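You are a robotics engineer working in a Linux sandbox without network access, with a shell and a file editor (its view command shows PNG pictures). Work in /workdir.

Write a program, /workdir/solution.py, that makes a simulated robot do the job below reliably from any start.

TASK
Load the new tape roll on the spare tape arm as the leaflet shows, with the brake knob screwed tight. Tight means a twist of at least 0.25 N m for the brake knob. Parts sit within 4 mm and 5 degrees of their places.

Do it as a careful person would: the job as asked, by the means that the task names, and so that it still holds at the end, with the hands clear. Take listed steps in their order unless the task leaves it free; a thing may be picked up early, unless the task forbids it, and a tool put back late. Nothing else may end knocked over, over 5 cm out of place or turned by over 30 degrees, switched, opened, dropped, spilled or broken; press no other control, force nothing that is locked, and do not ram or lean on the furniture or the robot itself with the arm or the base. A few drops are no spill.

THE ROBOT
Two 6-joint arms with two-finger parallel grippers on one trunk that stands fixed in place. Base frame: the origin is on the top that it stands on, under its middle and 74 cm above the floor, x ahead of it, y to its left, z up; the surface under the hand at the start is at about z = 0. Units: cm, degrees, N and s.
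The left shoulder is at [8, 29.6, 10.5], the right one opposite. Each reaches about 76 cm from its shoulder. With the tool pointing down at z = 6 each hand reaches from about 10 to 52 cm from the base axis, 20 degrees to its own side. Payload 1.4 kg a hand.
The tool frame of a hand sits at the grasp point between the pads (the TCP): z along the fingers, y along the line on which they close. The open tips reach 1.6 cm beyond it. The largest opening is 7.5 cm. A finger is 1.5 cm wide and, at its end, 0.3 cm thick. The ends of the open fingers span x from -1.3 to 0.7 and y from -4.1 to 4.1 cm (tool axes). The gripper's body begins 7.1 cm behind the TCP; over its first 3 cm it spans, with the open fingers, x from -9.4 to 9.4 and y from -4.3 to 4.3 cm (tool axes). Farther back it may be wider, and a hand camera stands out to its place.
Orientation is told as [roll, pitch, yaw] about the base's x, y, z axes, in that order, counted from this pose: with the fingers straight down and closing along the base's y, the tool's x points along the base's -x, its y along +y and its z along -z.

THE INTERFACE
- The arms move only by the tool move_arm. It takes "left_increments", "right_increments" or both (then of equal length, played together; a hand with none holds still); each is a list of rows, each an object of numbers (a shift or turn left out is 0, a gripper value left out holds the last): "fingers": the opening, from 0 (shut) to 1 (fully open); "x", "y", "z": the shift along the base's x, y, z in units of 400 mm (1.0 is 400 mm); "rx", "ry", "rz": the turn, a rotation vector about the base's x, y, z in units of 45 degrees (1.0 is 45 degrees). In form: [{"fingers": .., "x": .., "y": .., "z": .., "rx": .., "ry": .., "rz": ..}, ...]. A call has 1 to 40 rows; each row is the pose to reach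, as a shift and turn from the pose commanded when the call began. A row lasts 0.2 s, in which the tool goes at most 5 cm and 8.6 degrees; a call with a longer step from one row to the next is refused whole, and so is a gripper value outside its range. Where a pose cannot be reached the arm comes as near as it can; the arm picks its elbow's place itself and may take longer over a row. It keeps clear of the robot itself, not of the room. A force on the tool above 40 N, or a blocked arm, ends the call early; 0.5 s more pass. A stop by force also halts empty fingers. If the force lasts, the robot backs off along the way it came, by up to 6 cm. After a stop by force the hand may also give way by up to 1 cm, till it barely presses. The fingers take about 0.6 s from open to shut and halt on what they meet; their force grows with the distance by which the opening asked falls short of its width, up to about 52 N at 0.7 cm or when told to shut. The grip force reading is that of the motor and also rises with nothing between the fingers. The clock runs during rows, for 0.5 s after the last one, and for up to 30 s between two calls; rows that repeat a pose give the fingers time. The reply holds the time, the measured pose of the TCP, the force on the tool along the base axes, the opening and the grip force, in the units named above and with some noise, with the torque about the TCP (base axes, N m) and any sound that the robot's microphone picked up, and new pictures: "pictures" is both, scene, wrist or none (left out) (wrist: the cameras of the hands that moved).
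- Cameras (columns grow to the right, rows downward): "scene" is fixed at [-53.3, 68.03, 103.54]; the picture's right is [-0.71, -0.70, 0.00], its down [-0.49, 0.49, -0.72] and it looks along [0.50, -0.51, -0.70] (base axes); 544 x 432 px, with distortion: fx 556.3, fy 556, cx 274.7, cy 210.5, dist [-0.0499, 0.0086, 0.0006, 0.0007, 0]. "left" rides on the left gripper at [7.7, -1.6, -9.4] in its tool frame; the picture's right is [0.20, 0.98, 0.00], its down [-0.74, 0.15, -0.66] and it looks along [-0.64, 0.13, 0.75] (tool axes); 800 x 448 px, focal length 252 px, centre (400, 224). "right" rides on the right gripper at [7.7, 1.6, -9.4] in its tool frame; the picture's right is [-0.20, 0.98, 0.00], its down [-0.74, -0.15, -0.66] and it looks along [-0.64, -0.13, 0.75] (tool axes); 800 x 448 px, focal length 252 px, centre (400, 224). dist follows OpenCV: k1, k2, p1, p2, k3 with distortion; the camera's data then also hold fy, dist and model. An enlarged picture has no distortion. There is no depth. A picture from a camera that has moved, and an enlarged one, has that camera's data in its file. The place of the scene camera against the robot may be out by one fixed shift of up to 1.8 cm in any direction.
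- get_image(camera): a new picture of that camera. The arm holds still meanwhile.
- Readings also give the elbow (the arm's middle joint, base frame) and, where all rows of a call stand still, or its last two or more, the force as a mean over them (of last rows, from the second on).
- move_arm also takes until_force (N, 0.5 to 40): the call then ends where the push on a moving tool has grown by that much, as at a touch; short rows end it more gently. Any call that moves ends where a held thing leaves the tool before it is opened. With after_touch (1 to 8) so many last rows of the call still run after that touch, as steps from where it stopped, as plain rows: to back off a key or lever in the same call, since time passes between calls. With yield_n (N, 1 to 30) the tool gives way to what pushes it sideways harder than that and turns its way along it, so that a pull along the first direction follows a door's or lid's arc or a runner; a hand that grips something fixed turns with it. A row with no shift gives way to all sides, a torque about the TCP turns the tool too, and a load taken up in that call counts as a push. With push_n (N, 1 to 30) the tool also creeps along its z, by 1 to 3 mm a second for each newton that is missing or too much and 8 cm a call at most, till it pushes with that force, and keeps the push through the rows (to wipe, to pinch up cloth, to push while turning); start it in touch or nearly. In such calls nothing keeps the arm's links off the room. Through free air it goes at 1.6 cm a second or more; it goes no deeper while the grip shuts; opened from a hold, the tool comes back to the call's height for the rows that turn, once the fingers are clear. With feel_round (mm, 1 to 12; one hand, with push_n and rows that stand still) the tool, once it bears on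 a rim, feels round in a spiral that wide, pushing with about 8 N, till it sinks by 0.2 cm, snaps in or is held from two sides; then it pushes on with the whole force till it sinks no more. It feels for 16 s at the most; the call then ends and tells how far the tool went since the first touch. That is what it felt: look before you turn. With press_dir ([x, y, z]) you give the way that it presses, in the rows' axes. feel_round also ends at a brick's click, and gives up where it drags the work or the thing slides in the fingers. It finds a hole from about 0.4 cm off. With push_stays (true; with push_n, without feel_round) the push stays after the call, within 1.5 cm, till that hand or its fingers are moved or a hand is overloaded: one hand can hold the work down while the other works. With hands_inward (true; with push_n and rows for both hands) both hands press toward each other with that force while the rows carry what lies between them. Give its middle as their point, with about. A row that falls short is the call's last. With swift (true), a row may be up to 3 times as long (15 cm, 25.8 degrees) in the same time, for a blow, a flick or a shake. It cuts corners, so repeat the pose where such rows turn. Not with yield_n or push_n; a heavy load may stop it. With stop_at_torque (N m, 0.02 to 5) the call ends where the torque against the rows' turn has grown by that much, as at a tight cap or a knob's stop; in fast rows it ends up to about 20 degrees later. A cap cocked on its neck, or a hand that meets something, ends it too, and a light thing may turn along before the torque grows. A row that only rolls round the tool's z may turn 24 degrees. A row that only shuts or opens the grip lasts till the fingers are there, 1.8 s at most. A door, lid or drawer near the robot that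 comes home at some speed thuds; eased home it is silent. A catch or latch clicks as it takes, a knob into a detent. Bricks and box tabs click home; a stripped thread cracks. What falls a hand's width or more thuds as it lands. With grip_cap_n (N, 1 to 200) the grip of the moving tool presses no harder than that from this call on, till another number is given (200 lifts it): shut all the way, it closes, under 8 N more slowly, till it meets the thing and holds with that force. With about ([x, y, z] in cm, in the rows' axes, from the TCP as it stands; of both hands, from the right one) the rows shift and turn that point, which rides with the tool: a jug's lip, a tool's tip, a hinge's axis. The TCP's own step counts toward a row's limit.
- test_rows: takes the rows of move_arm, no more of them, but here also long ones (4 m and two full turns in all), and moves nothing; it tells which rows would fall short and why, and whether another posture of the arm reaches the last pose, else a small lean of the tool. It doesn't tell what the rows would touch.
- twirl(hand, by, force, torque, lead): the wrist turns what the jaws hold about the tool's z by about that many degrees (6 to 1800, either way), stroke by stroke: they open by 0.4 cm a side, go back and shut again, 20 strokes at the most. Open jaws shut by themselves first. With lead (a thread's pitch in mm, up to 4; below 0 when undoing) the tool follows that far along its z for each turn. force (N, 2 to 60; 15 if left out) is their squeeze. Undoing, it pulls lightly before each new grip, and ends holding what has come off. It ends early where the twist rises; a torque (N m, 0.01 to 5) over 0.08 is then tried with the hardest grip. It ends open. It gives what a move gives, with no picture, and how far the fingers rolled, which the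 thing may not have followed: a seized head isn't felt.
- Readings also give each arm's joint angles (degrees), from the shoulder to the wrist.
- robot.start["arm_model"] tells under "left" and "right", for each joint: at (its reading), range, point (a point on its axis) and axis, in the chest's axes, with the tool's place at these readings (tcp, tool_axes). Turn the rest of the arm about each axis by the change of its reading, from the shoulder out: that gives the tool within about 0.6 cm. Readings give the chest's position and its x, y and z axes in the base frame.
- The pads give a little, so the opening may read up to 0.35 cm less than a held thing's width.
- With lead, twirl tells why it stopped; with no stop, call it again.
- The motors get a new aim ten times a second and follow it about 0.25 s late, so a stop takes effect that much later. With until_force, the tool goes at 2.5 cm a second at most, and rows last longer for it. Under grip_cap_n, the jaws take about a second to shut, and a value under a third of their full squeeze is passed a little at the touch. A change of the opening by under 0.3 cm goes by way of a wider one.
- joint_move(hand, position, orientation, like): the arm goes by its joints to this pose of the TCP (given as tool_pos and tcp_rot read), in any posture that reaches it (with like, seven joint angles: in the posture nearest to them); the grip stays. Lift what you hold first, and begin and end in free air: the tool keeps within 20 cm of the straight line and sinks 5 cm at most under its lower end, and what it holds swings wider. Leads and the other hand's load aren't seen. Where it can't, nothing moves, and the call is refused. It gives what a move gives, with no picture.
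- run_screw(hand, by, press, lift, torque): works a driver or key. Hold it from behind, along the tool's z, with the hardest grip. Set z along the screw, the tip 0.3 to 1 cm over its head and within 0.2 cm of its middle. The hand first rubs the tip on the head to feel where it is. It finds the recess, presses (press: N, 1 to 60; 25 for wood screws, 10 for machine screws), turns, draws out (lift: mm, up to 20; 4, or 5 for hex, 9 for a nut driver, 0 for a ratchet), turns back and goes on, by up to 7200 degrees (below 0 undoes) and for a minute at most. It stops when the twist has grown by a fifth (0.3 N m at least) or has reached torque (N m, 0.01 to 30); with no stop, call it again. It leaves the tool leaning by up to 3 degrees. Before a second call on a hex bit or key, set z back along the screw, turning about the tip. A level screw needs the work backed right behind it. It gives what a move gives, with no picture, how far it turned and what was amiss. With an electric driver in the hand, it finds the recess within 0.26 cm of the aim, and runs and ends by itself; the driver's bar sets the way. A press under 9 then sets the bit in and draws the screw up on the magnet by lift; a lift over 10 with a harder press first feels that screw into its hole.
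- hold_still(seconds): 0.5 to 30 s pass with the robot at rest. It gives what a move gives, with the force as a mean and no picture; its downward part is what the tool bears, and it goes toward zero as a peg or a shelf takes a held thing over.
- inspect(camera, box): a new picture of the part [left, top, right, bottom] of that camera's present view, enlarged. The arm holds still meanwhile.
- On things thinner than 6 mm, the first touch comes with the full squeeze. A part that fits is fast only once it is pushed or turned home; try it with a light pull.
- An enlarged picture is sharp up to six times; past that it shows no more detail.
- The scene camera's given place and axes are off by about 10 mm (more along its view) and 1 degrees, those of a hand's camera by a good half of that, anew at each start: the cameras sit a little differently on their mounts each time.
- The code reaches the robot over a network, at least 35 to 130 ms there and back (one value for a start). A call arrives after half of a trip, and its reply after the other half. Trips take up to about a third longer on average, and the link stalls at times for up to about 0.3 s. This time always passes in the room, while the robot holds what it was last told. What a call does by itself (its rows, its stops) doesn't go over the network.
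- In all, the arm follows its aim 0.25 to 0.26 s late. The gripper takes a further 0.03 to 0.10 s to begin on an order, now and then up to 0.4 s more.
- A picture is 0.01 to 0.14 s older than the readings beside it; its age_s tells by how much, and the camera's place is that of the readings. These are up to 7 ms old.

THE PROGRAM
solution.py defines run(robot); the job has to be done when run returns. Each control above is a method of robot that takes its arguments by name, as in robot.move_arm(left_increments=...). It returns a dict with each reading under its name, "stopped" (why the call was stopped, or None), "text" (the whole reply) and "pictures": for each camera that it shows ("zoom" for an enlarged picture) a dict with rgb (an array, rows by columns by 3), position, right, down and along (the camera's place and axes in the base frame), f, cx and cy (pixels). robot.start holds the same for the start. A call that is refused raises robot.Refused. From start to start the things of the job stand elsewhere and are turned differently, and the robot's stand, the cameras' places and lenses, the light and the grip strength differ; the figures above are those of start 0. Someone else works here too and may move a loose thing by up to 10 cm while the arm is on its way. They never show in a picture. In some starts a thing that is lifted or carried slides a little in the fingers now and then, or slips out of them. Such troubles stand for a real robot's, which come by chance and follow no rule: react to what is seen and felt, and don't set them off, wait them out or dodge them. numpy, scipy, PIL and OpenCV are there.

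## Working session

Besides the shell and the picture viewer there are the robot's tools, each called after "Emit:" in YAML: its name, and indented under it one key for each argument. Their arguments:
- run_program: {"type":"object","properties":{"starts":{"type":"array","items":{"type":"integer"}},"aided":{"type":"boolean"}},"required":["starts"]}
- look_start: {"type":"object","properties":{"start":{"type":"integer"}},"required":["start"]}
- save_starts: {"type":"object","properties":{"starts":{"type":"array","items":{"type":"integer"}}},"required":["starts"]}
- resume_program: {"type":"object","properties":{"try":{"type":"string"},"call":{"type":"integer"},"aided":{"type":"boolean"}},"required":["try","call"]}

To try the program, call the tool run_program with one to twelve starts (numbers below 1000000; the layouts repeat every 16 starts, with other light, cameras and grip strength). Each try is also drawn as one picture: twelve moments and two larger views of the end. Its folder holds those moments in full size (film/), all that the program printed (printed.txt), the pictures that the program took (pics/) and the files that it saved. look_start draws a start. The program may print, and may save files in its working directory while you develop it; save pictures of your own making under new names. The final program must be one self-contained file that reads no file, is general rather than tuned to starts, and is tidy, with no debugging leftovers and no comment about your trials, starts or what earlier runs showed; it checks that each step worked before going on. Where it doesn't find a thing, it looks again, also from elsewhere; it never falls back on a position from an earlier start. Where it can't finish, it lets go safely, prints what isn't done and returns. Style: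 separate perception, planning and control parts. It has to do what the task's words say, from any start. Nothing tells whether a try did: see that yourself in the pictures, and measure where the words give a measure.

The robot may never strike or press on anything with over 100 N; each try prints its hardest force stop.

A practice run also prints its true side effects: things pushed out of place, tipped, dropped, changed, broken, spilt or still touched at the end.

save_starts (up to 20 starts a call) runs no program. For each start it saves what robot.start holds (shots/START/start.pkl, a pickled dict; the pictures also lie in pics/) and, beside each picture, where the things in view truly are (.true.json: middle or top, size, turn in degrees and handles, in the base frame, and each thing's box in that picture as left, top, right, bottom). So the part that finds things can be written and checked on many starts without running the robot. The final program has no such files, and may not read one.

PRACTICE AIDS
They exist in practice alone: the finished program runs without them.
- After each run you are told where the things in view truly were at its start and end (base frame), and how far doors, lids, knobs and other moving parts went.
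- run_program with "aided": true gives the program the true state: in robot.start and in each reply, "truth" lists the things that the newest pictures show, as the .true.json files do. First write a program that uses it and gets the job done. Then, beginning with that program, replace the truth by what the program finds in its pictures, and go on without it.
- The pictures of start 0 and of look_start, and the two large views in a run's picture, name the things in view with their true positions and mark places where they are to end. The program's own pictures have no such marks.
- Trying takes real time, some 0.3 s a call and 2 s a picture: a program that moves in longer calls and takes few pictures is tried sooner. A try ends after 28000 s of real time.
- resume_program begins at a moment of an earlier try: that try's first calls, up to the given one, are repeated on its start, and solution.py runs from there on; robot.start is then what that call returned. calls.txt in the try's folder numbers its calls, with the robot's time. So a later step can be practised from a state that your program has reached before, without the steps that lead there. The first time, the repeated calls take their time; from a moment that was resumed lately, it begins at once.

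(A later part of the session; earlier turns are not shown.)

```bash
cd /workdir && ls && wc -l src/*.py dev/*.py && cat src/a_geometry.py src/b_models.py
```

```text
build.py
dev
mont.py
pics
runs
shots
solution.py
src
start0
tmp
   237 src/a_geometry.py
    98 src/b_models.py
   488 src/c_perception.py
   232 src/d_planning.py
   126 src/e_control.py
    48 src/f_job.py
    47 dev/ba.py
    65 dev/base.py
  1227 dev/core.py
    37 dev/devlog.py
    30 dev/errfit.py
    31 dev/errfit2.py
    64 dev/errmodel.py
    51 dev/exp1_body.py
    27 dev/fing.py
    59 dev/fing2.py
    64 dev/measure.py
    78 dev/measure2.py
    33 dev/t_cal.py
    15 dev/t_det.py
    13 dev/t_fing.py
    20 dev/t_plan.py
    18 dev/viz.py
  3108 total
"""Load a tape roll on the spare tape arm: hub, roll, keeper disc, then the brake knob, tight.

Lengths are in cm, joint angles in radians, poses are 4 x 4 matrices, and a twist is
(shift, rotation vector).  The file has five parts: geometry, models, perception, planning
and control, followed by the job that ties them together.
"""
from copy import deepcopy
from dataclasses import dataclass
from itertools import product

import cv2
import numpy as np
from scipy.ndimage import maximum_filter
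from scipy.sparse.csgraph import shortest_path
from scipy.spatial import ConvexHull
from scipy.spatial.transform import Rotation

HANDS = ("left", "right")
DEG = np.pi / 180


class Setback(Exception):
    """A step did not work out; the job may look again and repeat it."""


# ======================================================================================
# Geometry
# ======================================================================================

def frame(position=(0, 0, 0), axes=None):
    pose = np.eye(4)
    pose[:3, 3] = position
    if axes is not None:
        pose[:3, :3] = axes
    return pose


def turned(vector):
    return Rotation.from_rotvec(vector).as_matrix()


def turn_of(axes):
    return Rotation.from_matrix(axes).as_rotvec()


def nudge(twist):
    return frame(twist[:3], turned(twist[3:]))


def shift(x=0.0, y=0.0, z=0.0):
    return frame((x, y, z))


def spin(angle):
    return frame(axes=turned((0, 0, angle)))


def inverse(pose):
    return np.linalg.inv(pose)


def carry(pose, points):
    """Points given in `pose`, told in its parent frame."""
    return np.asarray(points) @ np.swapaxes(pose[..., :3, :3], -1, -2) + pose[..., None, :3, 3]


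def skew(v):
    return np.array([[0, -v[2], v[1]], [v[2], 0, -v[0]], [-v[1], v[0], 0]])


def adjoint(pose):
    """Maps a twist given in `pose` to the same motion told in its parent frame."""
    axes = pose[:3, :3]
    return np.block([[axes, skew(pose[:3, 3]) @ axes], [np.zeros((3, 3)), axes]])


def length(v):
    return np.linalg.norm(v, axis=-1)


def unit(v):
    return v / np.maximum(length(v), 1e-12)[..., None]


def lean(pose):
    """The angle between a pose's z axis and its parent's."""
    return np.arccos(np.clip(pose[2, 2], -1, 1))


def heading(pose):
    return np.arctan2(pose[1, 0] - pose[0, 1], pose[0, 0] + pose[1, 1])


def wrap(angle, period=2 * np.pi):
    return (angle + period / 2) % period - period / 2


def between(start, end, count):
    """`count` poses on the straight way from `start` (left out) to `end`."""
    swing = turn_of(end[:3, :3] @ start[:3, :3].T)
    return np.array([frame(start[:3, 3] + s * (end - start)[:3, 3], turned(s * swing) @ start[:3, :3])
                     for s in np.arange(1, count + 1) / count])


def ring(radius, z, count, start=0.0, end=2 * np.pi):
    a = start + (end - start) * (np.arange(count) + 0.5) / count
    return np.c_[radius * np.cos(a), radius * np.sin(a), np.full(count, z)]


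class Tube:
    """An upright cylinder about the z axis, solid or with a bore."""

    def __init__(self, radius, bottom, top, colour=None, bore=0.0):
        self.radius, self.bottom, self.top, self.colour, self.bore = radius, bottom, top, colour, bore

    def hit(self, eye, rays):
        """How far along each ray the solid begins (infinite for a miss)."""
        def crossing(radius):
            a = (rays[:, :2] ** 2).sum(1) + 1e-12
            b = rays[:, :2] @ eye[:2]
            square = b * b - a * (eye[:2] @ eye[:2] - radius ** 2)
            root = np.sqrt(np.maximum(square, 0))
            return (-b - root) / a, (-b + root) / a

        ends = (np.array([[self.bottom], [self.top]]) - eye[2]) / (rays[:, 2] + 1e-12)
        near, far = crossing(self.radius)
        near, far = np.maximum(near, ends.min(0)), np.minimum(far, ends.max(0))
        if self.bore:
            enter, leave = crossing(self.bore)
            near = np.where((enter < near) & (near < leave), leave, near)
        return np.where((near < far) & (near > 0), near, np.inf)

    def distance(self, points):
        r, z = length(points[..., :2]), points[..., 2]
        out = np.maximum(r - self.radius, 0)
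        return np.hypot(out, np.maximum(np.maximum(self.bottom - z, z - self.top), 0))

    def edges(self, eye, spacing):
        """Points and tangents on every line that can be part of the outline."""
        points, tangents = [], []
        for radius, z in product(filter(None, (self.radius, self.bore)), (self.bottom, self.top)):
            rim = ring(radius, z, max(16, int(2 * np.pi * radius / spacing)))
            points.append(rim)
            tangents.append(np.cross((0, 0, 1 / radius), rim))
        count = int((self.top - self.bottom) / spacing)
        if count and length(eye[:2]) > self.radius:
            heights = self.bottom + (self.top - self.bottom) * (np.arange(count) + 0.5) / count
            for side in (1, -1):
                a = np.arctan2(eye[1], eye[0]) + side * np.arccos(self.radius / length(eye[:2]))
                points.append(np.outer(heights, (0, 0, 1)) + self.radius * np.array([np.cos(a), np.sin(a), 0]))
                tangents.append(np.tile((0.0, 0.0, 1.0), (count, 1)))
        return np.vstack(points), np.vstack(tangents)


class Hull:
    """The convex hull of some corner points."""

    def __init__(self, corners, colour=None):
        self.colour = colour
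        corners = np.array(corners, float)
        hull = ConvexHull(corners)
        self.planes = np.unique(hull.equations.round(7), axis=0)
        self.lines = np.array([
            corners[np.intersect1d(hull.simplices[a], hull.simplices[b])]
            for a, beside in enumerate(hull.neighbors) for b in beside
            if a < b and hull.equations[a, :3] @ hull.equations[b, :3] < 0.9995])

    def hit(self, eye, rays):
        slope = rays @ self.planes[:, :3].T + 1e-12
        reach = -(self.planes[:, :3] @ eye + self.planes[:, 3]) / slope
        near = np.where(slope < 0, reach, -np.inf).max(1)
        far = np.where(slope > 0, reach, np.inf).min(1)
        return np.where((near < far) & (near > 0), near, np.inf)

    def distance(self, points):
        return np.maximum((points @ self.planes[:, :3].T + self.planes[:, 3]).max(-1), 0)

    def edges(self, eye, spacing):
        spans = self.lines[:, 1] - self.lines[:, 0]
        counts = np.ceil(length(spans) / spacing).astype(int)
        which = np.repeat(np.arange(len(counts)), counts)
        share = np.concatenate([(np.arange(n) + 0.5) / n for n in counts])
        return self.lines[which, 0] + share[:, None] * spans[which], unit(spans)[which]


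def box(xs, ys, zs, colour=None):
    return Hull(list(product(xs, ys, zs)), colour)


def prism(outline, bottom, top, colour):
    return Hull([(x, y, z) for x, y, *_ in outline for z in (bottom, top)], colour)


class Chain:
    """The kinematics of one arm as its motors see it.  Works on stacks of postures too."""

    def __init__(self, start, hand):
        model, moving = start["arm_model"][hand], [0, 1, 3, 4, 5, 6]
        chest = frame(start["chest position"], Rotation.from_matrix(np.array(start["chest axes"]).T).as_matrix())
        self.moving = moving
        self.zero = np.radians(model["at"])[moving]
        self.limits = np.radians(model["range"])[moving]
        self.points = carry(chest, np.array(model["point"])[moving])
        self.axes = unit(np.array(model["axis"])[moving] @ chest[:3, :3].T)
        self.tool = chest @ frame(model["tcp"], Rotation.from_matrix(np.array(model["tool_axes"]).T).as_matrix())
        self.screws = np.zeros((6, 4, 4))
        for screw, point, axis in zip(self.screws, self.points, self.axes):
            screw[:3, :3], screw[:3, 3] = skew(axis), np.cross(point, axis)

    def forward(self, q):
        """The tool's pose, and a point on each joint's axis and its direction."""
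        angle = (np.asarray(q) - self.zero)[..., None, None]
        links = np.eye(4) + np.sin(angle) * self.screws + (1 - np.cos(angle)) * (self.screws @ self.screws)
        for k in range(1, 6):
            links[..., k, :, :] = links[..., k - 1, :, :] @ links[..., k, :, :]
        points = np.einsum("...kij,kj->...ki", links[..., :3, :3], self.points) + links[..., :3, 3]
        return links[..., 5, :, :] @ self.tool, points, np.einsum("...kij,kj->...ki", links[..., :3, :3], self.axes)

    def solve(self, poses, seed):
        """Joint angles near `seed` for tool poses, and how far they stay inside the joint limits."""
        q = np.broadcast_to(seed, poses.shape[:-2] + (6,)).copy()
        lever = 15.0
        for _ in range(50):
            tool, points, axes = self.forward(q)
            swing = poses[..., :3, :3] @ np.swapaxes(tool[..., :3, :3], -1, -2)
            error = np.concatenate([(poses - tool)[..., :3, 3],
                                    lever * turn_of(swing.reshape(-1, 3, 3)).reshape(q.shape[:-1] + (3,))], -1)
            if np.abs(error).max() < 1e-3:
                break
            rates = np.concatenate([np.cross(axes, tool[..., None, :3, 3] - points), lever * axes], -1)
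            step = np.linalg.solve(rates @ np.swapaxes(rates, -1, -2) + 0.3 * np.eye(6), rates @ error[..., None])[..., 0]
            q += step / np.maximum(1, np.abs(step).max(-1, keepdims=True) / 0.4)
            q[..., 2] = np.maximum(q[..., 2], 20 * DEG)
        margin = np.minimum(q - self.limits[:, 0], self.limits[:, 1] - q).min(-1)
        return q, np.where(np.abs(error).max(-1) < 0.02, margin, -np.inf)


# ======================================================================================
# Models: the things of the job and the robot's own body
# ======================================================================================

TABLE = (150, 138, 115)
BLACK, RED, ORANGE, CREAM, CARD = (30, 29, 26), (140, 25, 22), (200, 125, 20), (175, 155, 100), (125, 120, 110)
BROWN, SLATE, PLATE, STEEL, BRASS = (105, 55, 35), (72, 77, 72), (135, 133, 120), (140, 132, 115), (150, 115, 50)
FINGER_GREY = (55, 50, 45)

WASHER_TOP, SHOULDER, SPINDLE_TIP = 3.0, 9.9, 12.1
THREAD_PITCH = 0.125


@dataclass
class Thing:
    """A thing stands on its frame's xy plane; its z axis is the one the spindle runs along."""
    title: str
    solids: list
    radius: float           # of the whole thing
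    height: float
    period: float           # the turn after which it looks the same (0: it is round)
    patch: tuple            # its mark from above: hue, height, ring of that hue, ring free of it
    seat: float = 0.0       # the height at which it stands on the tape arm
    grip_width: float = 0.0
    grip_height: float = 0.0    # of the fingertips above its underside
    grip_offset: float = 0.0    # of the grip from its axis, along the closing line
    capture: float = 0.0        # the height of its underside when it first meets what guides it


def hub_solids():
    rib = [(r, y, z) for r, z in ((1.0, 0.3), (3.75, 0.3), (3.75, 3.7), (3.35, 4.7), (1.0, 4.7)) for y in (-0.3, 0.3)]
    return [Tube(4.8, 0, 0.3, BLACK), Tube(1.3, 0.3, 6.6, BLACK, bore=0.62),
            *(Hull(carry(spin(k * 120 * DEG), rib), BLACK) for k in range(3))]


def knob_solids():
    a = np.radians([-18, -10, -3.5, 3.5, 10, 18])
    lobe = (2.0 + 0.26 * np.cos(6 * a))[:, None] * np.c_[np.cos(a), np.sin(a), 0 * a]
    return [Tube(1.85, 0, 0.9, BLACK), Tube(1.76, 0.9, 2.3, BLACK, bore=0.7), Tube(0.7, 0.9, 2.3, BRASS),
            *(prism(carry(spin(k * 60 * DEG), np.vstack([lobe, (1, 0, 0)])), 0.9, 2.3, BLACK) for k in range(6))]


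def tape_arm_solids():
    bar = [*ring(2.15, 0, 14, 90 * DEG, 270 * DEG), (0, 2.15), (0, -2.15),
           (19.3, 2.15), (19.3, -2.15), (20, 1.45), (20, -1.45)]
    return [box((-2.75, 8.3), (-2.95, 2.95), (0, 1.95), SLATE), box((8.3, 17), (-5.45, 5.45), (0, 1.95), SLATE),
            prism(bar, 1.95, 2.8, PLATE), Tube(2.0, 2.8, WASHER_TOP, BROWN),
            Tube(0.6, WASHER_TOP, SHOULDER, STEEL), Tube(0.4, SHOULDER, SPINDLE_TIP, STEEL)]


THINGS = {
    "arm": Thing("tape arm", tape_arm_solids(), 20.0, SPINDLE_TIP, 360 * DEG,
                 ("brown", WASHER_TOP, (0.8, 1.7), (2.6, 3.6))),
    "hub": Thing("hub", hub_solids(), 4.8, 6.6, 120 * DEG, ("black", 0.3, (0.0, 4.4), (5.6, 7.0)),
                 seat=WASHER_TOP, grip_width=2.6, grip_height=5.15, capture=SPINDLE_TIP),
    "roll": Thing("tape roll", [Tube(8.1, 0, 4.78, CREAM, bore=4.1), Tube(8.1, 4.78, 4.8, ORANGE, bore=4.1),
                                Tube(4.1, 0, 4.8, CARD, bore=3.8)],
                  8.1, 4.8, 0.0, ("orange", 4.8, (4.6, 7.5), (9.0, 10.5)),
                  seat=WASHER_TOP + 0.3, grip_width=4.3, grip_height=2.0, grip_offset=5.95, capture=WASHER_TOP + 4.7),
    "disc": Thing("keeper disc", [Tube(5.2, 0, 0.3, RED, bore=1.35), Tube(2.1, 0.3, 2.0, RED, bore=1.35)],
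                  5.2, 2.0, 0.0, ("red", 0.3, (2.0, 4.7), (5.9, 7.2)),
                  seat=WASHER_TOP + 5.1, grip_width=4.2, grip_height=0.75, capture=WASHER_TOP + 6.6),
    "knob": Thing("brake knob", knob_solids(), 2.3, 2.3, 60 * DEG, ("black", 2.3, (1.05, 1.7), (3.2, 4.4)),
                  seat=WASHER_TOP + 7.1, grip_width=3.7, grip_height=0.8, capture=SPINDLE_TIP),
}
ORDER = ("hub", "roll", "disc", "knob")

FULL_GAP, FINGERTIP = 7.5, 1.6
# Sections of a finger along the tool's z: z, near edge, far edge, pad face, back.
FINGER = np.array([(1.6, 0.54, -0.53, 0.0, 0.29), (0.3, 0.56, -1.93, 0.06, 0.5), (-1.14, 0.59, -3.13, 0.125, 0.73),
                   (-3.2, 0.62, -4.9, 0.22, 1.555), (-4.99, 0.65, -6.33, 0.3, 2.27), (-6.1, 0.65, -8.5, 0.35, 2.3)])
FINGERS = {side: [Hull([(x, side * y, z) for z, near, far, pad, back in FINGER[k:k + 2]
                        for x, y in ((near, pad), (near, back), (far, pad), (far, pad + 0.25))], FINGER_GREY)
                  for k in range(len(FINGER) - 1)] for side in (1, -1)}
PALM = box((-9.4, 1.0), (-6.6, 6.6), (-10.5, -5.8))
HAND_SHADE = Hull([*product((1.2, -1), (-4.6, 4.6), (2.2,)), *product((1.5, -9.4), (-7, 7), (-5, -10.5))])
# Balls (x, y, z, radius) that fill a finger, and the rest of the hand, in the tool's frame.
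FINGER_BALLS = np.array([(0, 0.15, 1.2, 0.45), (0, 0.25, 0.3, 0.6), (-1.1, 0.25, 0.3, 0.6), (-0.2, 0.4, -1.1, 0.8),
                         (-2.1, 0.3, -1.1, 0.8), (-0.5, 0.8, -2.9, 1.15), (-3.3, 0.5, -2.9, 1.1), (-0.7, 1.2, -4.9, 1.45),
                         (-3.5, 1.1, -5, 1.4), (-6.6, 1.1, -5.8, 1.5)])
HAND_BALLS = np.array([*((x, y, -8.3, 2.2) for x, y in product((-1, -4.4, -7.8), (-2.9, 0, 2.9))),
                       (-4.4, 0, -12.5, 3.4), (-4.4, 0, -17, 3.4), (2.5, 0, -13.5, 1.8), (8.3, 0, -10.2, 3.3)])
MAST_BALLS = np.array([(-2, 0, 2, 5.5), (-2, 0, 8, 4.5), *((-2 - 0.3 * k, 0, 8 + k, 4) for k in range(5, 50, 5))])

# Balls along the links: from one joint toward another, the share of that way, the radius.
LINKS = [(0, 0, 0, 5.0), (0, 1, 1, 5.0), *((1, 2, s, 3.8) for s in (0.25, 0.5, 0.75)), (1, 2, 1, 5.0),
         *((2, 3, s, 4.2) for s in (0.25, 0.5, 0.75)), (2, 3, 1, 4.5), (3, 4, 1, 4.3), (4, 5, 1, 3.8)]
LINK_BALLS = len(LINKS)


def robot_balls(tool, joints, gap):
    """Balls that fill an arm, from its foot to its fingers, for poses of its tool and joints."""
    own = np.vstack([HAND_BALLS, *((FINGER_BALLS + (0, gap / 2, 0, 0)) * (1, side, 1, 1) for side in (1, -1))])
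    centres = np.stack([joints[..., a, :] * (1 - s) + joints[..., b, :] * s for a, b, s, _ in LINKS], -2)
    return (np.concatenate([centres, carry(tool, own[:, :3])], -2),
            np.r_[[radius for *_, radius in LINKS], own[:, 3]])
```

```bash
cd /workdir && cat src/c_perception.py
```

```text
# ======================================================================================
# Perception: one filter holds the arms' calibration and the places of all things
# ======================================================================================

class World:
    """An extended Kalman filter over poses.

    Per arm it holds where the arm stands, the offsets of its joints, the play in them and how
    its camera sits.  Per thing it holds a pose relative to what carries it: the table (None),
    a hand or the tape arm.  The table top is the plane z = 0.
    """

    def __init__(self, start):
        self.chain = {hand: Chain(start, hand) for hand in HANDS}
        self.q, self.gap, self.value, self.parent = {}, {}, {}, {}
        keys = [*product(HANDS, ("stand", "offset", "play", "mount")), *THINGS]
        self.slot = {key: slice(6 * k, 6 * k + 6) for k, key in enumerate(keys)}
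        self.covariance = np.zeros((6 * len(keys),) * 2)
        self.read(start)
        for hand in HANDS:
            picture = start["pictures"][hand]
            axes = Rotation.from_matrix(np.array([picture[k] for k in ("right", "down", "along")]).T).as_matrix()
            self.value[hand, "mount"] = inverse(motor_pose(start, hand)) @ frame(picture["position"], axes)
            self.value[hand, "stand"] = np.eye(4)
            self.value[hand, "offset"], self.value[hand, "play"] = np.zeros(6), np.zeros(6)
        self.doubt_calibration(1.0)

    def forget(self, key, spread):
        rows = self.slot[key]
        self.covariance[rows], self.covariance[:, rows] = 0, 0
        self.loosen(key, spread)

    def loosen(self, key, spread):
        self.covariance[self.slot[key], self.slot[key]] += np.diag(np.square(spread))

    def doubt_calibration(self, share):
        for hand in HANDS:
            self.forget((hand, "stand"), share * np.r_[1.5, 1.5, 1.5, 0.7 * DEG, 0.7 * DEG, 0])
            self.forget((hand, "offset"), share * np.radians([1.2, 1, 1, 3, 2, 2]))
            self.forget((hand, "mount"), share * np.r_[[0.45] * 3, [0.7 * DEG] * 3])
            self.forget((hand, "play"), np.full(6, 0.12 * DEG))

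    def read(self, reply):
        """Take in the arms' readings; the play in a joint is new once the joint has moved."""
        for hand, chain in self.chain.items():
            q = chain.solve(motor_pose(reply, hand), np.radians(reply[hand + "_joint angles"])[chain.moving])[0]
            if hand in self.q:
                moved = np.abs(q - self.q[hand]).max()
                kept = np.exp(-moved / (20 * DEG)) * (0.9 if moved > 0.05 * DEG else 1)
                rows = self.slot[hand, "play"]
                self.value[hand, "play"] *= kept
                self.covariance[rows] *= kept
                self.covariance[:, rows] *= kept
                play = 0.25 if self.parent.get("roll") == hand else 0.12
                self.loosen((hand, "play"), np.full(6, play * DEG * np.sqrt(1 - kept ** 2)))
                self.loosen((hand, "offset"), np.full(6, 0.02 * DEG * (1 - kept)))
            self.q[hand], self.gap[hand] = q, reply[hand + "_finger_gap"]

    def put(self, name, parent, pose, spread):
        """Start afresh with a thing at `pose` relative to `parent`."""
        self.parent[name], self.value[name] = parent, pose
        self.forget(name, np.multiply(spread, (1, 1, 1, 1, 1, THINGS[name].period > 0)))

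    def turn(self, name, angle):
        """Turn the belief about a thing round its own axis."""
        rows, back = self.slot[name], adjoint(spin(-angle))
        self.value[name] = self.value[name] @ spin(angle)
        self.covariance[rows] = back @ self.covariance[rows]
        self.covariance[:, rows] = self.covariance[:, rows] @ back.T

    def save(self):
        return deepcopy((self.value, self.parent, self.covariance))

    def restore(self, saved):
        self.value, self.parent, self.covariance = saved

    def lose(self, name):
        self.parent.pop(name, None)

    def joint_error(self, hand):
        return self.value[hand, "offset"] + self.value[hand, "play"]

    def arm(self, hand, q=None):
        """The true tool pose and joint places of an arm whose motors read `q`."""
        tool, joints, _ = self.chain[hand].forward((self.q[hand] if q is None else q) + self.joint_error(hand))
        return self.value[hand, "stand"] @ tool, carry(self.value[hand, "stand"], joints)

    def posture(self, hand, poses, seed):
        """What the motors must read for the tool to be truly at `poses`, and the margin to their limits."""
        chain, error = self.chain[hand], self.joint_error(hand)
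        q, margin = chain.solve(inverse(self.value[hand, "stand"]) @ poses, seed + error)
        inside = np.minimum(q - error - chain.limits[:, 0], chain.limits[:, 1] - q + error).min(-1)
        return q - error, np.where(np.isfinite(margin), inside, margin)

    def balls(self, hand, q=None, gap=None):
        return robot_balls(*self.arm(hand, q), self.gap[hand] if gap is None else gap)

    def pose(self, key):
        """The pose of a hand, of a thing or of a camera (hand, "mount")."""
        if key is None:
            return np.eye(4)
        if key in HANDS:
            return self.arm(key)[0]
        return self.pose(self.parent[key] if key in THINGS else key[0]) @ self.value[key]

    def rates(self, key):
        """How that pose moves, as a twist in the base frame, with each value of the filter."""
        if key in THINGS or isinstance(key, tuple):
            rates = self.rates(self.parent[key] if key in THINGS else key[0])
            rates[:, self.slot[key]] = adjoint(self.pose(key))
            return rates
        rates = np.zeros((6, len(self.covariance)))
        if key is not None:
            _, points, axes = self.chain[key].forward(self.q[key] + self.joint_error(key))
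            stand = adjoint(self.value[key, "stand"])
            rates[:, self.slot[key, "stand"]] = stand
            rates[:, self.slot[key, "offset"]] = rates[:, self.slot[key, "play"]] = \
                stand @ np.c_[np.cross(points, axes), axes].T
        return rates

    def relative_rates(self, key, other):
        """How `key` moves against `other`, as a twist in its own frame."""
        return adjoint(inverse(self.pose(key))) @ (self.rates(key) - self.rates(other))

    def uncertainty(self, key, other):
        rates = self.relative_rates(key, other)
        return rates @ self.covariance @ rates.T

    def absorb(self, key, other, information, pull, noise):
        """Update with a measured twist of `key` against `other`, given in information form."""
        rates = self.relative_rates(key, other)
        cross = self.covariance @ rates.T
        gain = cross @ inverse(np.eye(6) + information @ (rates @ cross + noise))
        self.covariance -= gain @ information @ cross.T
        self.covariance = (self.covariance + self.covariance.T) / 2
        step = gain @ pull
        for name, value in self.value.items():
            change = step[self.slot[name]]
            self.value[name] = value + change if value.ndim == 1 else value @ nudge(change)


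def motor_pose(reply, hand):
    axes = Rotation.from_euler("xyz", reply[hand + "_tcp_rot"], degrees=True).as_matrix() @ np.diag([-1.0, 1, -1])
    return frame(reply[hand + "_tool_pos"], axes)


class View:
    """A picture of a hand's camera, with the arms' postures when it was taken."""

    def __init__(self, hand, picture, reply, tint=1.0):
        self.hand, self.reply, self.camera = hand, reply, (hand, "mount")
        self.focal, self.centre = picture["f"], np.array([picture["cx"], picture["cy"]])
        self.rgb = picture["rgb"].astype(np.float32) * np.float32(tint)
        self.size = np.array(self.rgb.shape[1::-1])
        self.slopes = {}

    def project(self, points):
        return self.centre + self.focal * points[..., :2] / np.maximum(points[..., 2:], 0.1)

    def rays(self, pixels):
        return np.c_[(pixels - self.centre) / self.focal, np.ones(len(pixels))]

    def inside(self, pixels, border=3):
        return ((pixels > border) & (pixels < self.size - border)).all(-1)

    def flow(self, pose, points):
        """The pixels of a thing's points, and how they move with a twist of the thing."""
        seen = carry(pose, points)
        lens = np.zeros((len(points), 2, 3))
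        lens[:, 0, 0] = lens[:, 1, 1] = 1
        lens[:, :, 2] = -seen[:, :2] / seen[:, 2:]
        lens = lens @ pose[:3, :3] * (self.focal / seen[:, 2, None, None])
        return self.project(seen), np.concatenate([lens, np.cross(points[:, None], lens)], 2)

    def slope(self, blur):
        """The colour gradient, scaled so that it gives the height of a step."""
        if blur not in self.slopes:
            soft = cv2.GaussianBlur(self.rgb, (0, 0), blur) * (np.hypot(blur, 1) * 2.5 / 8)
            self.slopes[blur] = np.dstack([cv2.Sobel(soft, -1, 1, 0), cv2.Sobel(soft, -1, 0, 1)])
        return self.slopes[blur]


def finger_solids(gap):
    return [(shift(y=side * gap / 2), solid) for side in (1, -1) for solid in FINGERS[side]]


def body_solids(world, key):
    """(pose in the body, solid) for a thing, or for the fingers of a hand."""
    return finger_solids(world.gap[key]) if key in HANDS else [(np.eye(4), solid) for solid in THINGS[key].solids]


def trace(world, view, pixels, moved=None):
    """What the camera should see at each pixel: the solid (None: table) and whether that is sure.

    `moved` gives a body and the pose relative to the camera that it is to be tried at.
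    """
    camera = inverse(world.pose(view.camera))
    rays = view.rays(pixels)
    depth, seen = np.full(len(rays), np.inf), np.full(len(rays), None)
    for key in (*world.parent, view.hand):
        pose = moved[1] if moved and moved[0] == key else camera @ world.pose(key)
        for place, solid in body_solids(world, key) + [(np.eye(4), PALM)] * (key == view.hand):
            local = inverse(pose @ place)
            reach = solid.hit(local[:3, 3], rays @ local[:3, :3].T)
            seen[reach < depth] = solid
            depth = np.minimum(depth, reach)
    sure = seen != PALM
    own_links = (column[:10] for column in world.balls(view.hand))
    for centres, radii in (world.balls(other_hand(view.hand)), own_links, (MAST_BALLS[:, :3], MAST_BALLS[:, 3])):
        centres = carry(camera, centres)
        along = unit(rays) @ centres.T
        sure &= ~(((centres ** 2).sum(1) - along ** 2 < (radii + 0.15) ** 2) & (along > 0)
                  & (along - radii < (depth * length(rays))[:, None] + 0.5)).any(1)
    return seen, sure


def other_hand(hand):
    return HANDS[1 - HANDS.index(hand)]


class Outline:
    """The edges of a body that a view should show, if the body has `pose` against the camera."""

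    def __init__(self, world, view, key, pose):
        eye = inverse(pose)[:3, 3]
        size = 4.0 if key in HANDS else min(THINGS[key].radius, 6.0)
        found = []
        for place, solid in body_solids(world, key):
            local = pose @ place
            points, tangents = solid.edges(eye - place[:3, 3], max(size / 14, 2 * length(eye) / view.focal))
            seen = carry(local, points)
            pixels = view.project(seen)
            normals = unit(view.project(carry(local, points + 0.01 * tangents)) - pixels)[:, ::-1] * (1, -1)
            step = normals * (0.004 * view.focal / seen[:, 2:])
            plus, minus = (np.isfinite(solid.hit(eye - place[:3, 3], view.rays(pixels + s) @ local[:3, :3]))
                           for s in (step, -step))
            keep = (plus != minus) & (seen[:, 2] > 3) & view.inside(pixels, 6)
            found.append((carry(place, points)[keep], pixels[keep], (normals * np.where(plus, 1, -1)[:, None])[keep],
                          np.full(keep.sum(), solid)))
        points, pixels, normals, owners = (np.concatenate(column) for column in zip(*found))
        solids, sure = trace(world, view, np.vstack([pixels + 1.5 * normals, pixels - 1.5 * normals]), (key, pose))
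        inner, outer = np.array([getattr(solid, "colour", None) or TABLE for solid in solids], float).reshape(2, -1, 3)
        contrast = inner - outer
        keep = (solids[:len(points)] == owners) & sure.reshape(2, -1).all(0) & (length(contrast) > 55)
        self.points, self.normals, self.owners = points[keep], normals[keep], owners[keep]
        self.weights = contrast[keep] / (contrast[keep] ** 2).sum(1, keepdims=True)

    def __len__(self):
        return len(self.points)


def search_outline(view, outline, pose, prior):
    """The twist, within the prior, that lays the outline best on the picture's edges."""
    some = np.linspace(0, len(outline) - 1, min(len(outline), 110)).astype(int)
    pixels, flow = view.flow(pose, outline.points[some])
    normals, weights = outline.normals[some], outline.weights[some]
    across, along = ((n[:, :, None] * weights[:, None, :]).reshape(-1, 6).astype(np.float32)
                     for n in (normals, normals[:, ::-1] * (1, -1)))
    root = np.linalg.cholesky(prior + 1e-10 * np.eye(6))
    _, effect, mix = np.linalg.svd((flow @ root).reshape(-1, 6) / np.sqrt(len(some)), full_matrices=False)
    basis = root @ mix.T
    flow = (flow @ basis).reshape(-1, 6)
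    random = np.random.default_rng(0)
    tries = random.normal(size=(int(np.clip(60 * effect[0], 200, 2000)), 6)) * 1.4
    tries[0] = 0
    for blur in [b for b in (9, 6, 6, 4, 4) if b < effect[0] / 2.5] + [2.5, 2.5, 1.5, 1.5]:
        at = pixels + (tries @ flow.T).reshape(len(tries), -1, 2)
        whole = np.clip(at, 0, view.size - 1).astype(int)
        slope = view.slope(blur)[whole[..., 1], whole[..., 0]]
        match = np.einsum("tpc,pc->tp", slope, across) - np.abs(np.einsum("tpc,pc->tp", slope, along))
        score = (np.clip(match, -0.1, 0.6) * view.inside(at, 0)).mean(1) * 120 - (tries ** 2).sum(1) / 2
        best = tries[np.argsort(-score)[:12]]
        spread = np.minimum(0.6, 0.8 * blur / np.maximum(effect, 1e-6))
        tries = np.vstack([best, np.repeat(best, 25, 0) + random.normal(size=(300, 6)) * spread])
    return basis @ best[0]


def find_edges(view, outline, pixels, reach):
    """For each point of the outline: how far along its normal the edge is, and how strong."""
    steps = np.arange(-reach - 0.5, reach + 0.75, 0.5)
    at = pixels[:, None] + outline.normals[:, None] * steps[:, None] - 0.5
    slope = cv2.remap(view.slope(0.8), *at.astype(np.float32).transpose(2, 0, 1), cv2.INTER_LINEAR)
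    profile = np.einsum("psac,pa,pc->ps", slope.reshape(*at.shape, 3), outline.normals, outline.weights)
    before, here, after = profile[:, :-2], profile[:, 1:-1], profile[:, 2:]
    peaks = np.clip(here, 0, 0.9) * ((here >= before) & (here > after))
    best = (peaks * np.exp(-0.5 * (steps[1:-1] / reach) ** 2)).argmax(1)
    before, here, after, strength = (x[np.arange(len(best)), best] for x in (before, here, after, peaks))
    return steps[best + 1] + np.clip(0.25 * (before - after) / (before - 2 * here + after - 1e-9), -0.25, 0.25), strength


@dataclass
class Match:
    twist: np.ndarray
    information: np.ndarray
    pull: np.ndarray
    count: int          # edge points that should show
    quality: float      # the share of them that do


def match_outline(world, view, key, pose, prior):
    """Fit a body to a view, starting from `pose` against the camera; None if too little of it shows."""
    outline = Outline(world, view, key, pose)
    if len(outline) < 20:
        return None
    twist = search_outline(view, outline, pose, prior)
    for reaches in ((4, 3), (2.5, 2, 2)):
        outline = Outline(world, view, key, pose @ nudge(twist))
        if len(outline) < 20:
            return None
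        tolerance = 0.45 + 0.015 * view.focal / np.median(carry(pose, outline.points)[:, 2])
        for reach in reaches:
            pixels, flow = view.flow(pose @ nudge(twist), outline.points)
            rates = np.einsum("pa,pak->pk", outline.normals, flow)
            offsets, strength = find_edges(view, outline, pixels, reach * tolerance)
            offsets += rates @ twist
            for _ in range(3):
                miss = (offsets - rates @ twist) / tolerance
                weight = (strength > 0.25) / (1 + miss ** 2) / tolerance ** 2 * min(1, 80 / len(outline))
                information = rates.T @ (rates * weight[:, None])
                pull = rates.T @ (weight * offsets)
                twist = prior @ np.linalg.solve(np.eye(6) + information @ prior, pull)
    return Match(twist, information, pull, len(outline), np.mean((strength > 0.25) * np.exp(-miss ** 2 / 4)))


def model_noise(pose):
    """How far a fitted pose is off for reasons that more edge points cannot cure."""
    sight = inverse(pose)[:3, 3]
    noise = np.diag(np.r_[[0.015] * 3, [0.15 * DEG] * 3] ** 2)
    noise[:3, :3] += 0.004 ** 2 * np.outer(sight, sight)
    return noise


def track(world, view, key, any_turn=False, least=0.55):
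    """Refine a body from a view.  True: it is there; False: it is not; None: the view cannot tell."""
    pose = inverse(world.pose(view.camera)) @ world.pose(key)
    noise = model_noise(pose)
    turns = [0.0]
    if any_turn and THINGS[key].period:
        turns = wrap(np.arange(0, THINGS[key].period - 1e-6, 12 * DEG), THINGS[key].period)
        world.loosen(key, (0, 0, 0, 0, 0, 6 * DEG))
    prior = world.uncertainty(key, view.camera) + noise
    matches = []
    for turn in turns:
        back = adjoint(spin(-turn))
        match = match_outline(world, view, key, pose @ spin(turn), back @ prior @ back.T)
        if match:
            matches.append((match.quality, turn, match))
    if not matches:
        return None
    quality, turn, match = max(matches, key=lambda m: m[0])
    if quality < least:
        return False
    if turn:
        world.turn(key, turn)
    world.absorb(key, view.camera, match.information, match.pull, model_noise(pose @ spin(turn)))
    return True


def hue_maps(rgb):
    """For each hue of the job's things, how much each pixel has it (0 to 1)."""
    def above(x, low, high):
        return np.clip((x - low) / (high - low), 0, 1)

    red, green, blue = np.moveaxis(np.log(cv2.GaussianBlur(rgb, (0, 0), 0.7) + 10), 2, 0)
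    redness, yellowness = red - green, green - blue
    return {"red": above(redness, 0.7, 1.0),
            "orange": above(yellowness, 0.6, 0.9) * above(redness, 0.1, 0.25),
            "brown": (above(redness, 0.25, 0.4) * above(redness, 1.1, 0.85) * above(yellowness, 0.85, 0.6)
                      * above(yellowness, 0.05, 0.2)),
            "black": above(green, 4.3, 4.0) * above(redness, 0.45, 0.25),
            "brass": above(red - blue, 0.45, 0.7)}


def free_pixels(world, view):
    """The part of a picture that the robot itself does not cover."""
    grid = np.stack(np.meshgrid(*(np.arange(3, n, 6) for n in view.size)), -1)
    solids, sure = trace(world, view, grid.reshape(-1, 2).astype(float))
    free = sure & np.array([getattr(solid, "colour", None) != FINGER_GREY for solid in solids])
    free = cv2.erode(free.reshape(grid.shape[:2]).astype(np.uint8), np.ones((3, 3)))
    return cv2.resize(free, tuple(view.size.tolist()), interpolation=cv2.INTER_NEAREST).astype(np.float32)


CELL, WORK_AREA = 0.25, np.array([(-8.0, -82.0), (68.0, 82.0)])


def from_above(world, view, image, height):
    """An image laid on the level plane at `height`, as a map of the work area (x along columns)."""
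    plane = inverse(world.pose(view.camera)) @ np.array(
        [[CELL, 0, WORK_AREA[0, 0]], [0, CELL, WORK_AREA[0, 1]], [0, 0, height], [0, 0, 1]])
    lens = np.array([[view.focal, 0, view.centre[0] - 0.5], [0, view.focal, view.centre[1] - 0.5], [0, 0, 1]])
    columns, rows = np.diff(WORK_AREA, axis=0)[0].astype(int) * round(1 / CELL)
    laid = cv2.warpPerspective(image, lens @ plane[:3], (columns, rows), flags=cv2.INTER_LINEAR | cv2.WARP_INVERSE_MAP)
    depth = plane[2, 0] * np.arange(columns) + plane[2, 1] * np.arange(rows)[:, None] + plane[2, 2]
    return laid * (depth > 3).astype(np.float32).reshape(depth.shape + (1,) * (laid.ndim - 2))


def table_tint(world, view):
    """The gains that give the table its usual colour in this view; None if too little of it shows."""
    front = np.s_[int(30 / CELL):int(134 / CELL), int(18 / CELL):int(50 / CELL)]
    free = from_above(world, view, free_pixels(world, view), 0)[front] > 0.99
    if free.sum() * CELL ** 2 < 400:
        return None
    return TABLE / np.median(from_above(world, view, view.rgb, 0)[front][free], axis=0)


def sightings(world, view, names):
    """Where a view shows what may be the named things, standing on the table: (score, name, pixel)."""
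    hues, free = hue_maps(view.rgb), free_pixels(world, view)
    camera = world.pose(view.camera)
    found = []
    for name in names:
        hue, height, body, halo = THINGS[name].patch
        valid = from_above(world, view, free, height)

        def share(hue, radii):
            n = int(radii[1] / CELL)
            r = np.hypot(*np.ogrid[-n:n + 1, -n:n + 1]) * CELL
            kernel = ((r >= radii[0]) & (r <= radii[1])).astype(np.float32)
            kernel /= kernel.sum()
            weight = cv2.filter2D(valid, -1, kernel, borderType=cv2.BORDER_CONSTANT)
            total = cv2.filter2D(from_above(world, view, hues[hue], height) * valid, -1, kernel)
            return np.where(weight > 0.6, total / np.maximum(weight, 0.6), np.nan)

        score = share(hue, body) - share(hue, halo)
        if name == "knob":
            score *= np.clip(share("brass", (0.3, 0.8)) * 3, 0, 1)
        score = np.nan_to_num(score)
        rows, columns = np.nonzero((score == maximum_filter(score, int(6 / CELL))) & (score > 0.4))
        for row, column in zip(rows, columns):
            place = np.r_[WORK_AREA[0] + CELL * np.array([column, row]), height]
            if length((place - camera[:3, 3])[:2]) < 2.5 * (camera[2, 3] - height):
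                found.append((score[row, column], name, view.project(carry(inverse(camera), [place]))[0]))
    return found


def pin(world, view, name, pixel):
    """Update with the pixel at which a thing's patch was sighted, if it fits what is known."""
    pose = inverse(world.pose(view.camera)) @ world.pose(name)
    patch = np.array([(0, 0, THINGS[name].patch[1])])
    (expected,), (flow,) = view.flow(pose, patch)
    blur = 0.6 * view.focal / length(pose[:3, 3])
    miss = pixel - expected
    spread = flow @ world.uncertainty(name, view.camera) @ flow.T + blur ** 2 * np.eye(2)
    if pose[2, 3] > 3 and miss @ np.linalg.solve(spread, miss) < 16:
        world.absorb(name, view.camera, flow.T @ flow / blur ** 2, flow.T @ miss / blur ** 2, np.zeros((6, 6)))


def locate(world, views, names):
    """Find things on the table afresh.  A sighting counts once the thing's outline fits there."""
    seen = []
    for view in views:
        world.read(view.reply)
        seen += [(*sighting, view) for sighting in sightings(world, view, names)]
    seen.sort(key=lambda sighting: -sighting[0])
    for name in names:
        world.lose(name)
        own = [(pixel, view) for _, what, pixel, view in seen if what == name]
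        for pixel, view in own[:6]:
            world.read(view.reply)
            before = world.save()
            camera = world.pose(view.camera)
            ray = camera[:3, :3] @ view.rays(pixel[None])[0]
            x, y, _ = camera[:3, 3] + ray * (THINGS[name].patch[1] - camera[2, 3]) / ray[2]
            world.put(name, None, shift(x, y), (10, 10, 0.01, 0.1 * DEG, 0.1 * DEG, 0))
            pin(world, view, name, pixel)
            if track(world, view, name, any_turn=True, least=0.6):
                break
            world.restore(before)
        for pixel, view in own * (name in world.parent):
            world.read(view.reply)
            pin(world, view, name, pixel)
    world.read(views[-1].reply)
    return [name for name in names if name not in world.parent]


def calibrate(world, views):
    """Fit the arms to views of the whole table, starting from what the sightings gave."""
    for share in (0.5, 0.25):
        world.doubt_calibration(share)
        for name in world.parent:
            world.forget(name, (2 * share, 2 * share, 0.01, 0.1 * DEG, 0.1 * DEG, 3 * DEG * (THINGS[name].period > 0)))
        for view in views:
            world.read(view.reply)
            for key in (view.hand, *world.parent):
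                track(world, view, key)
            view.slopes.clear()
```

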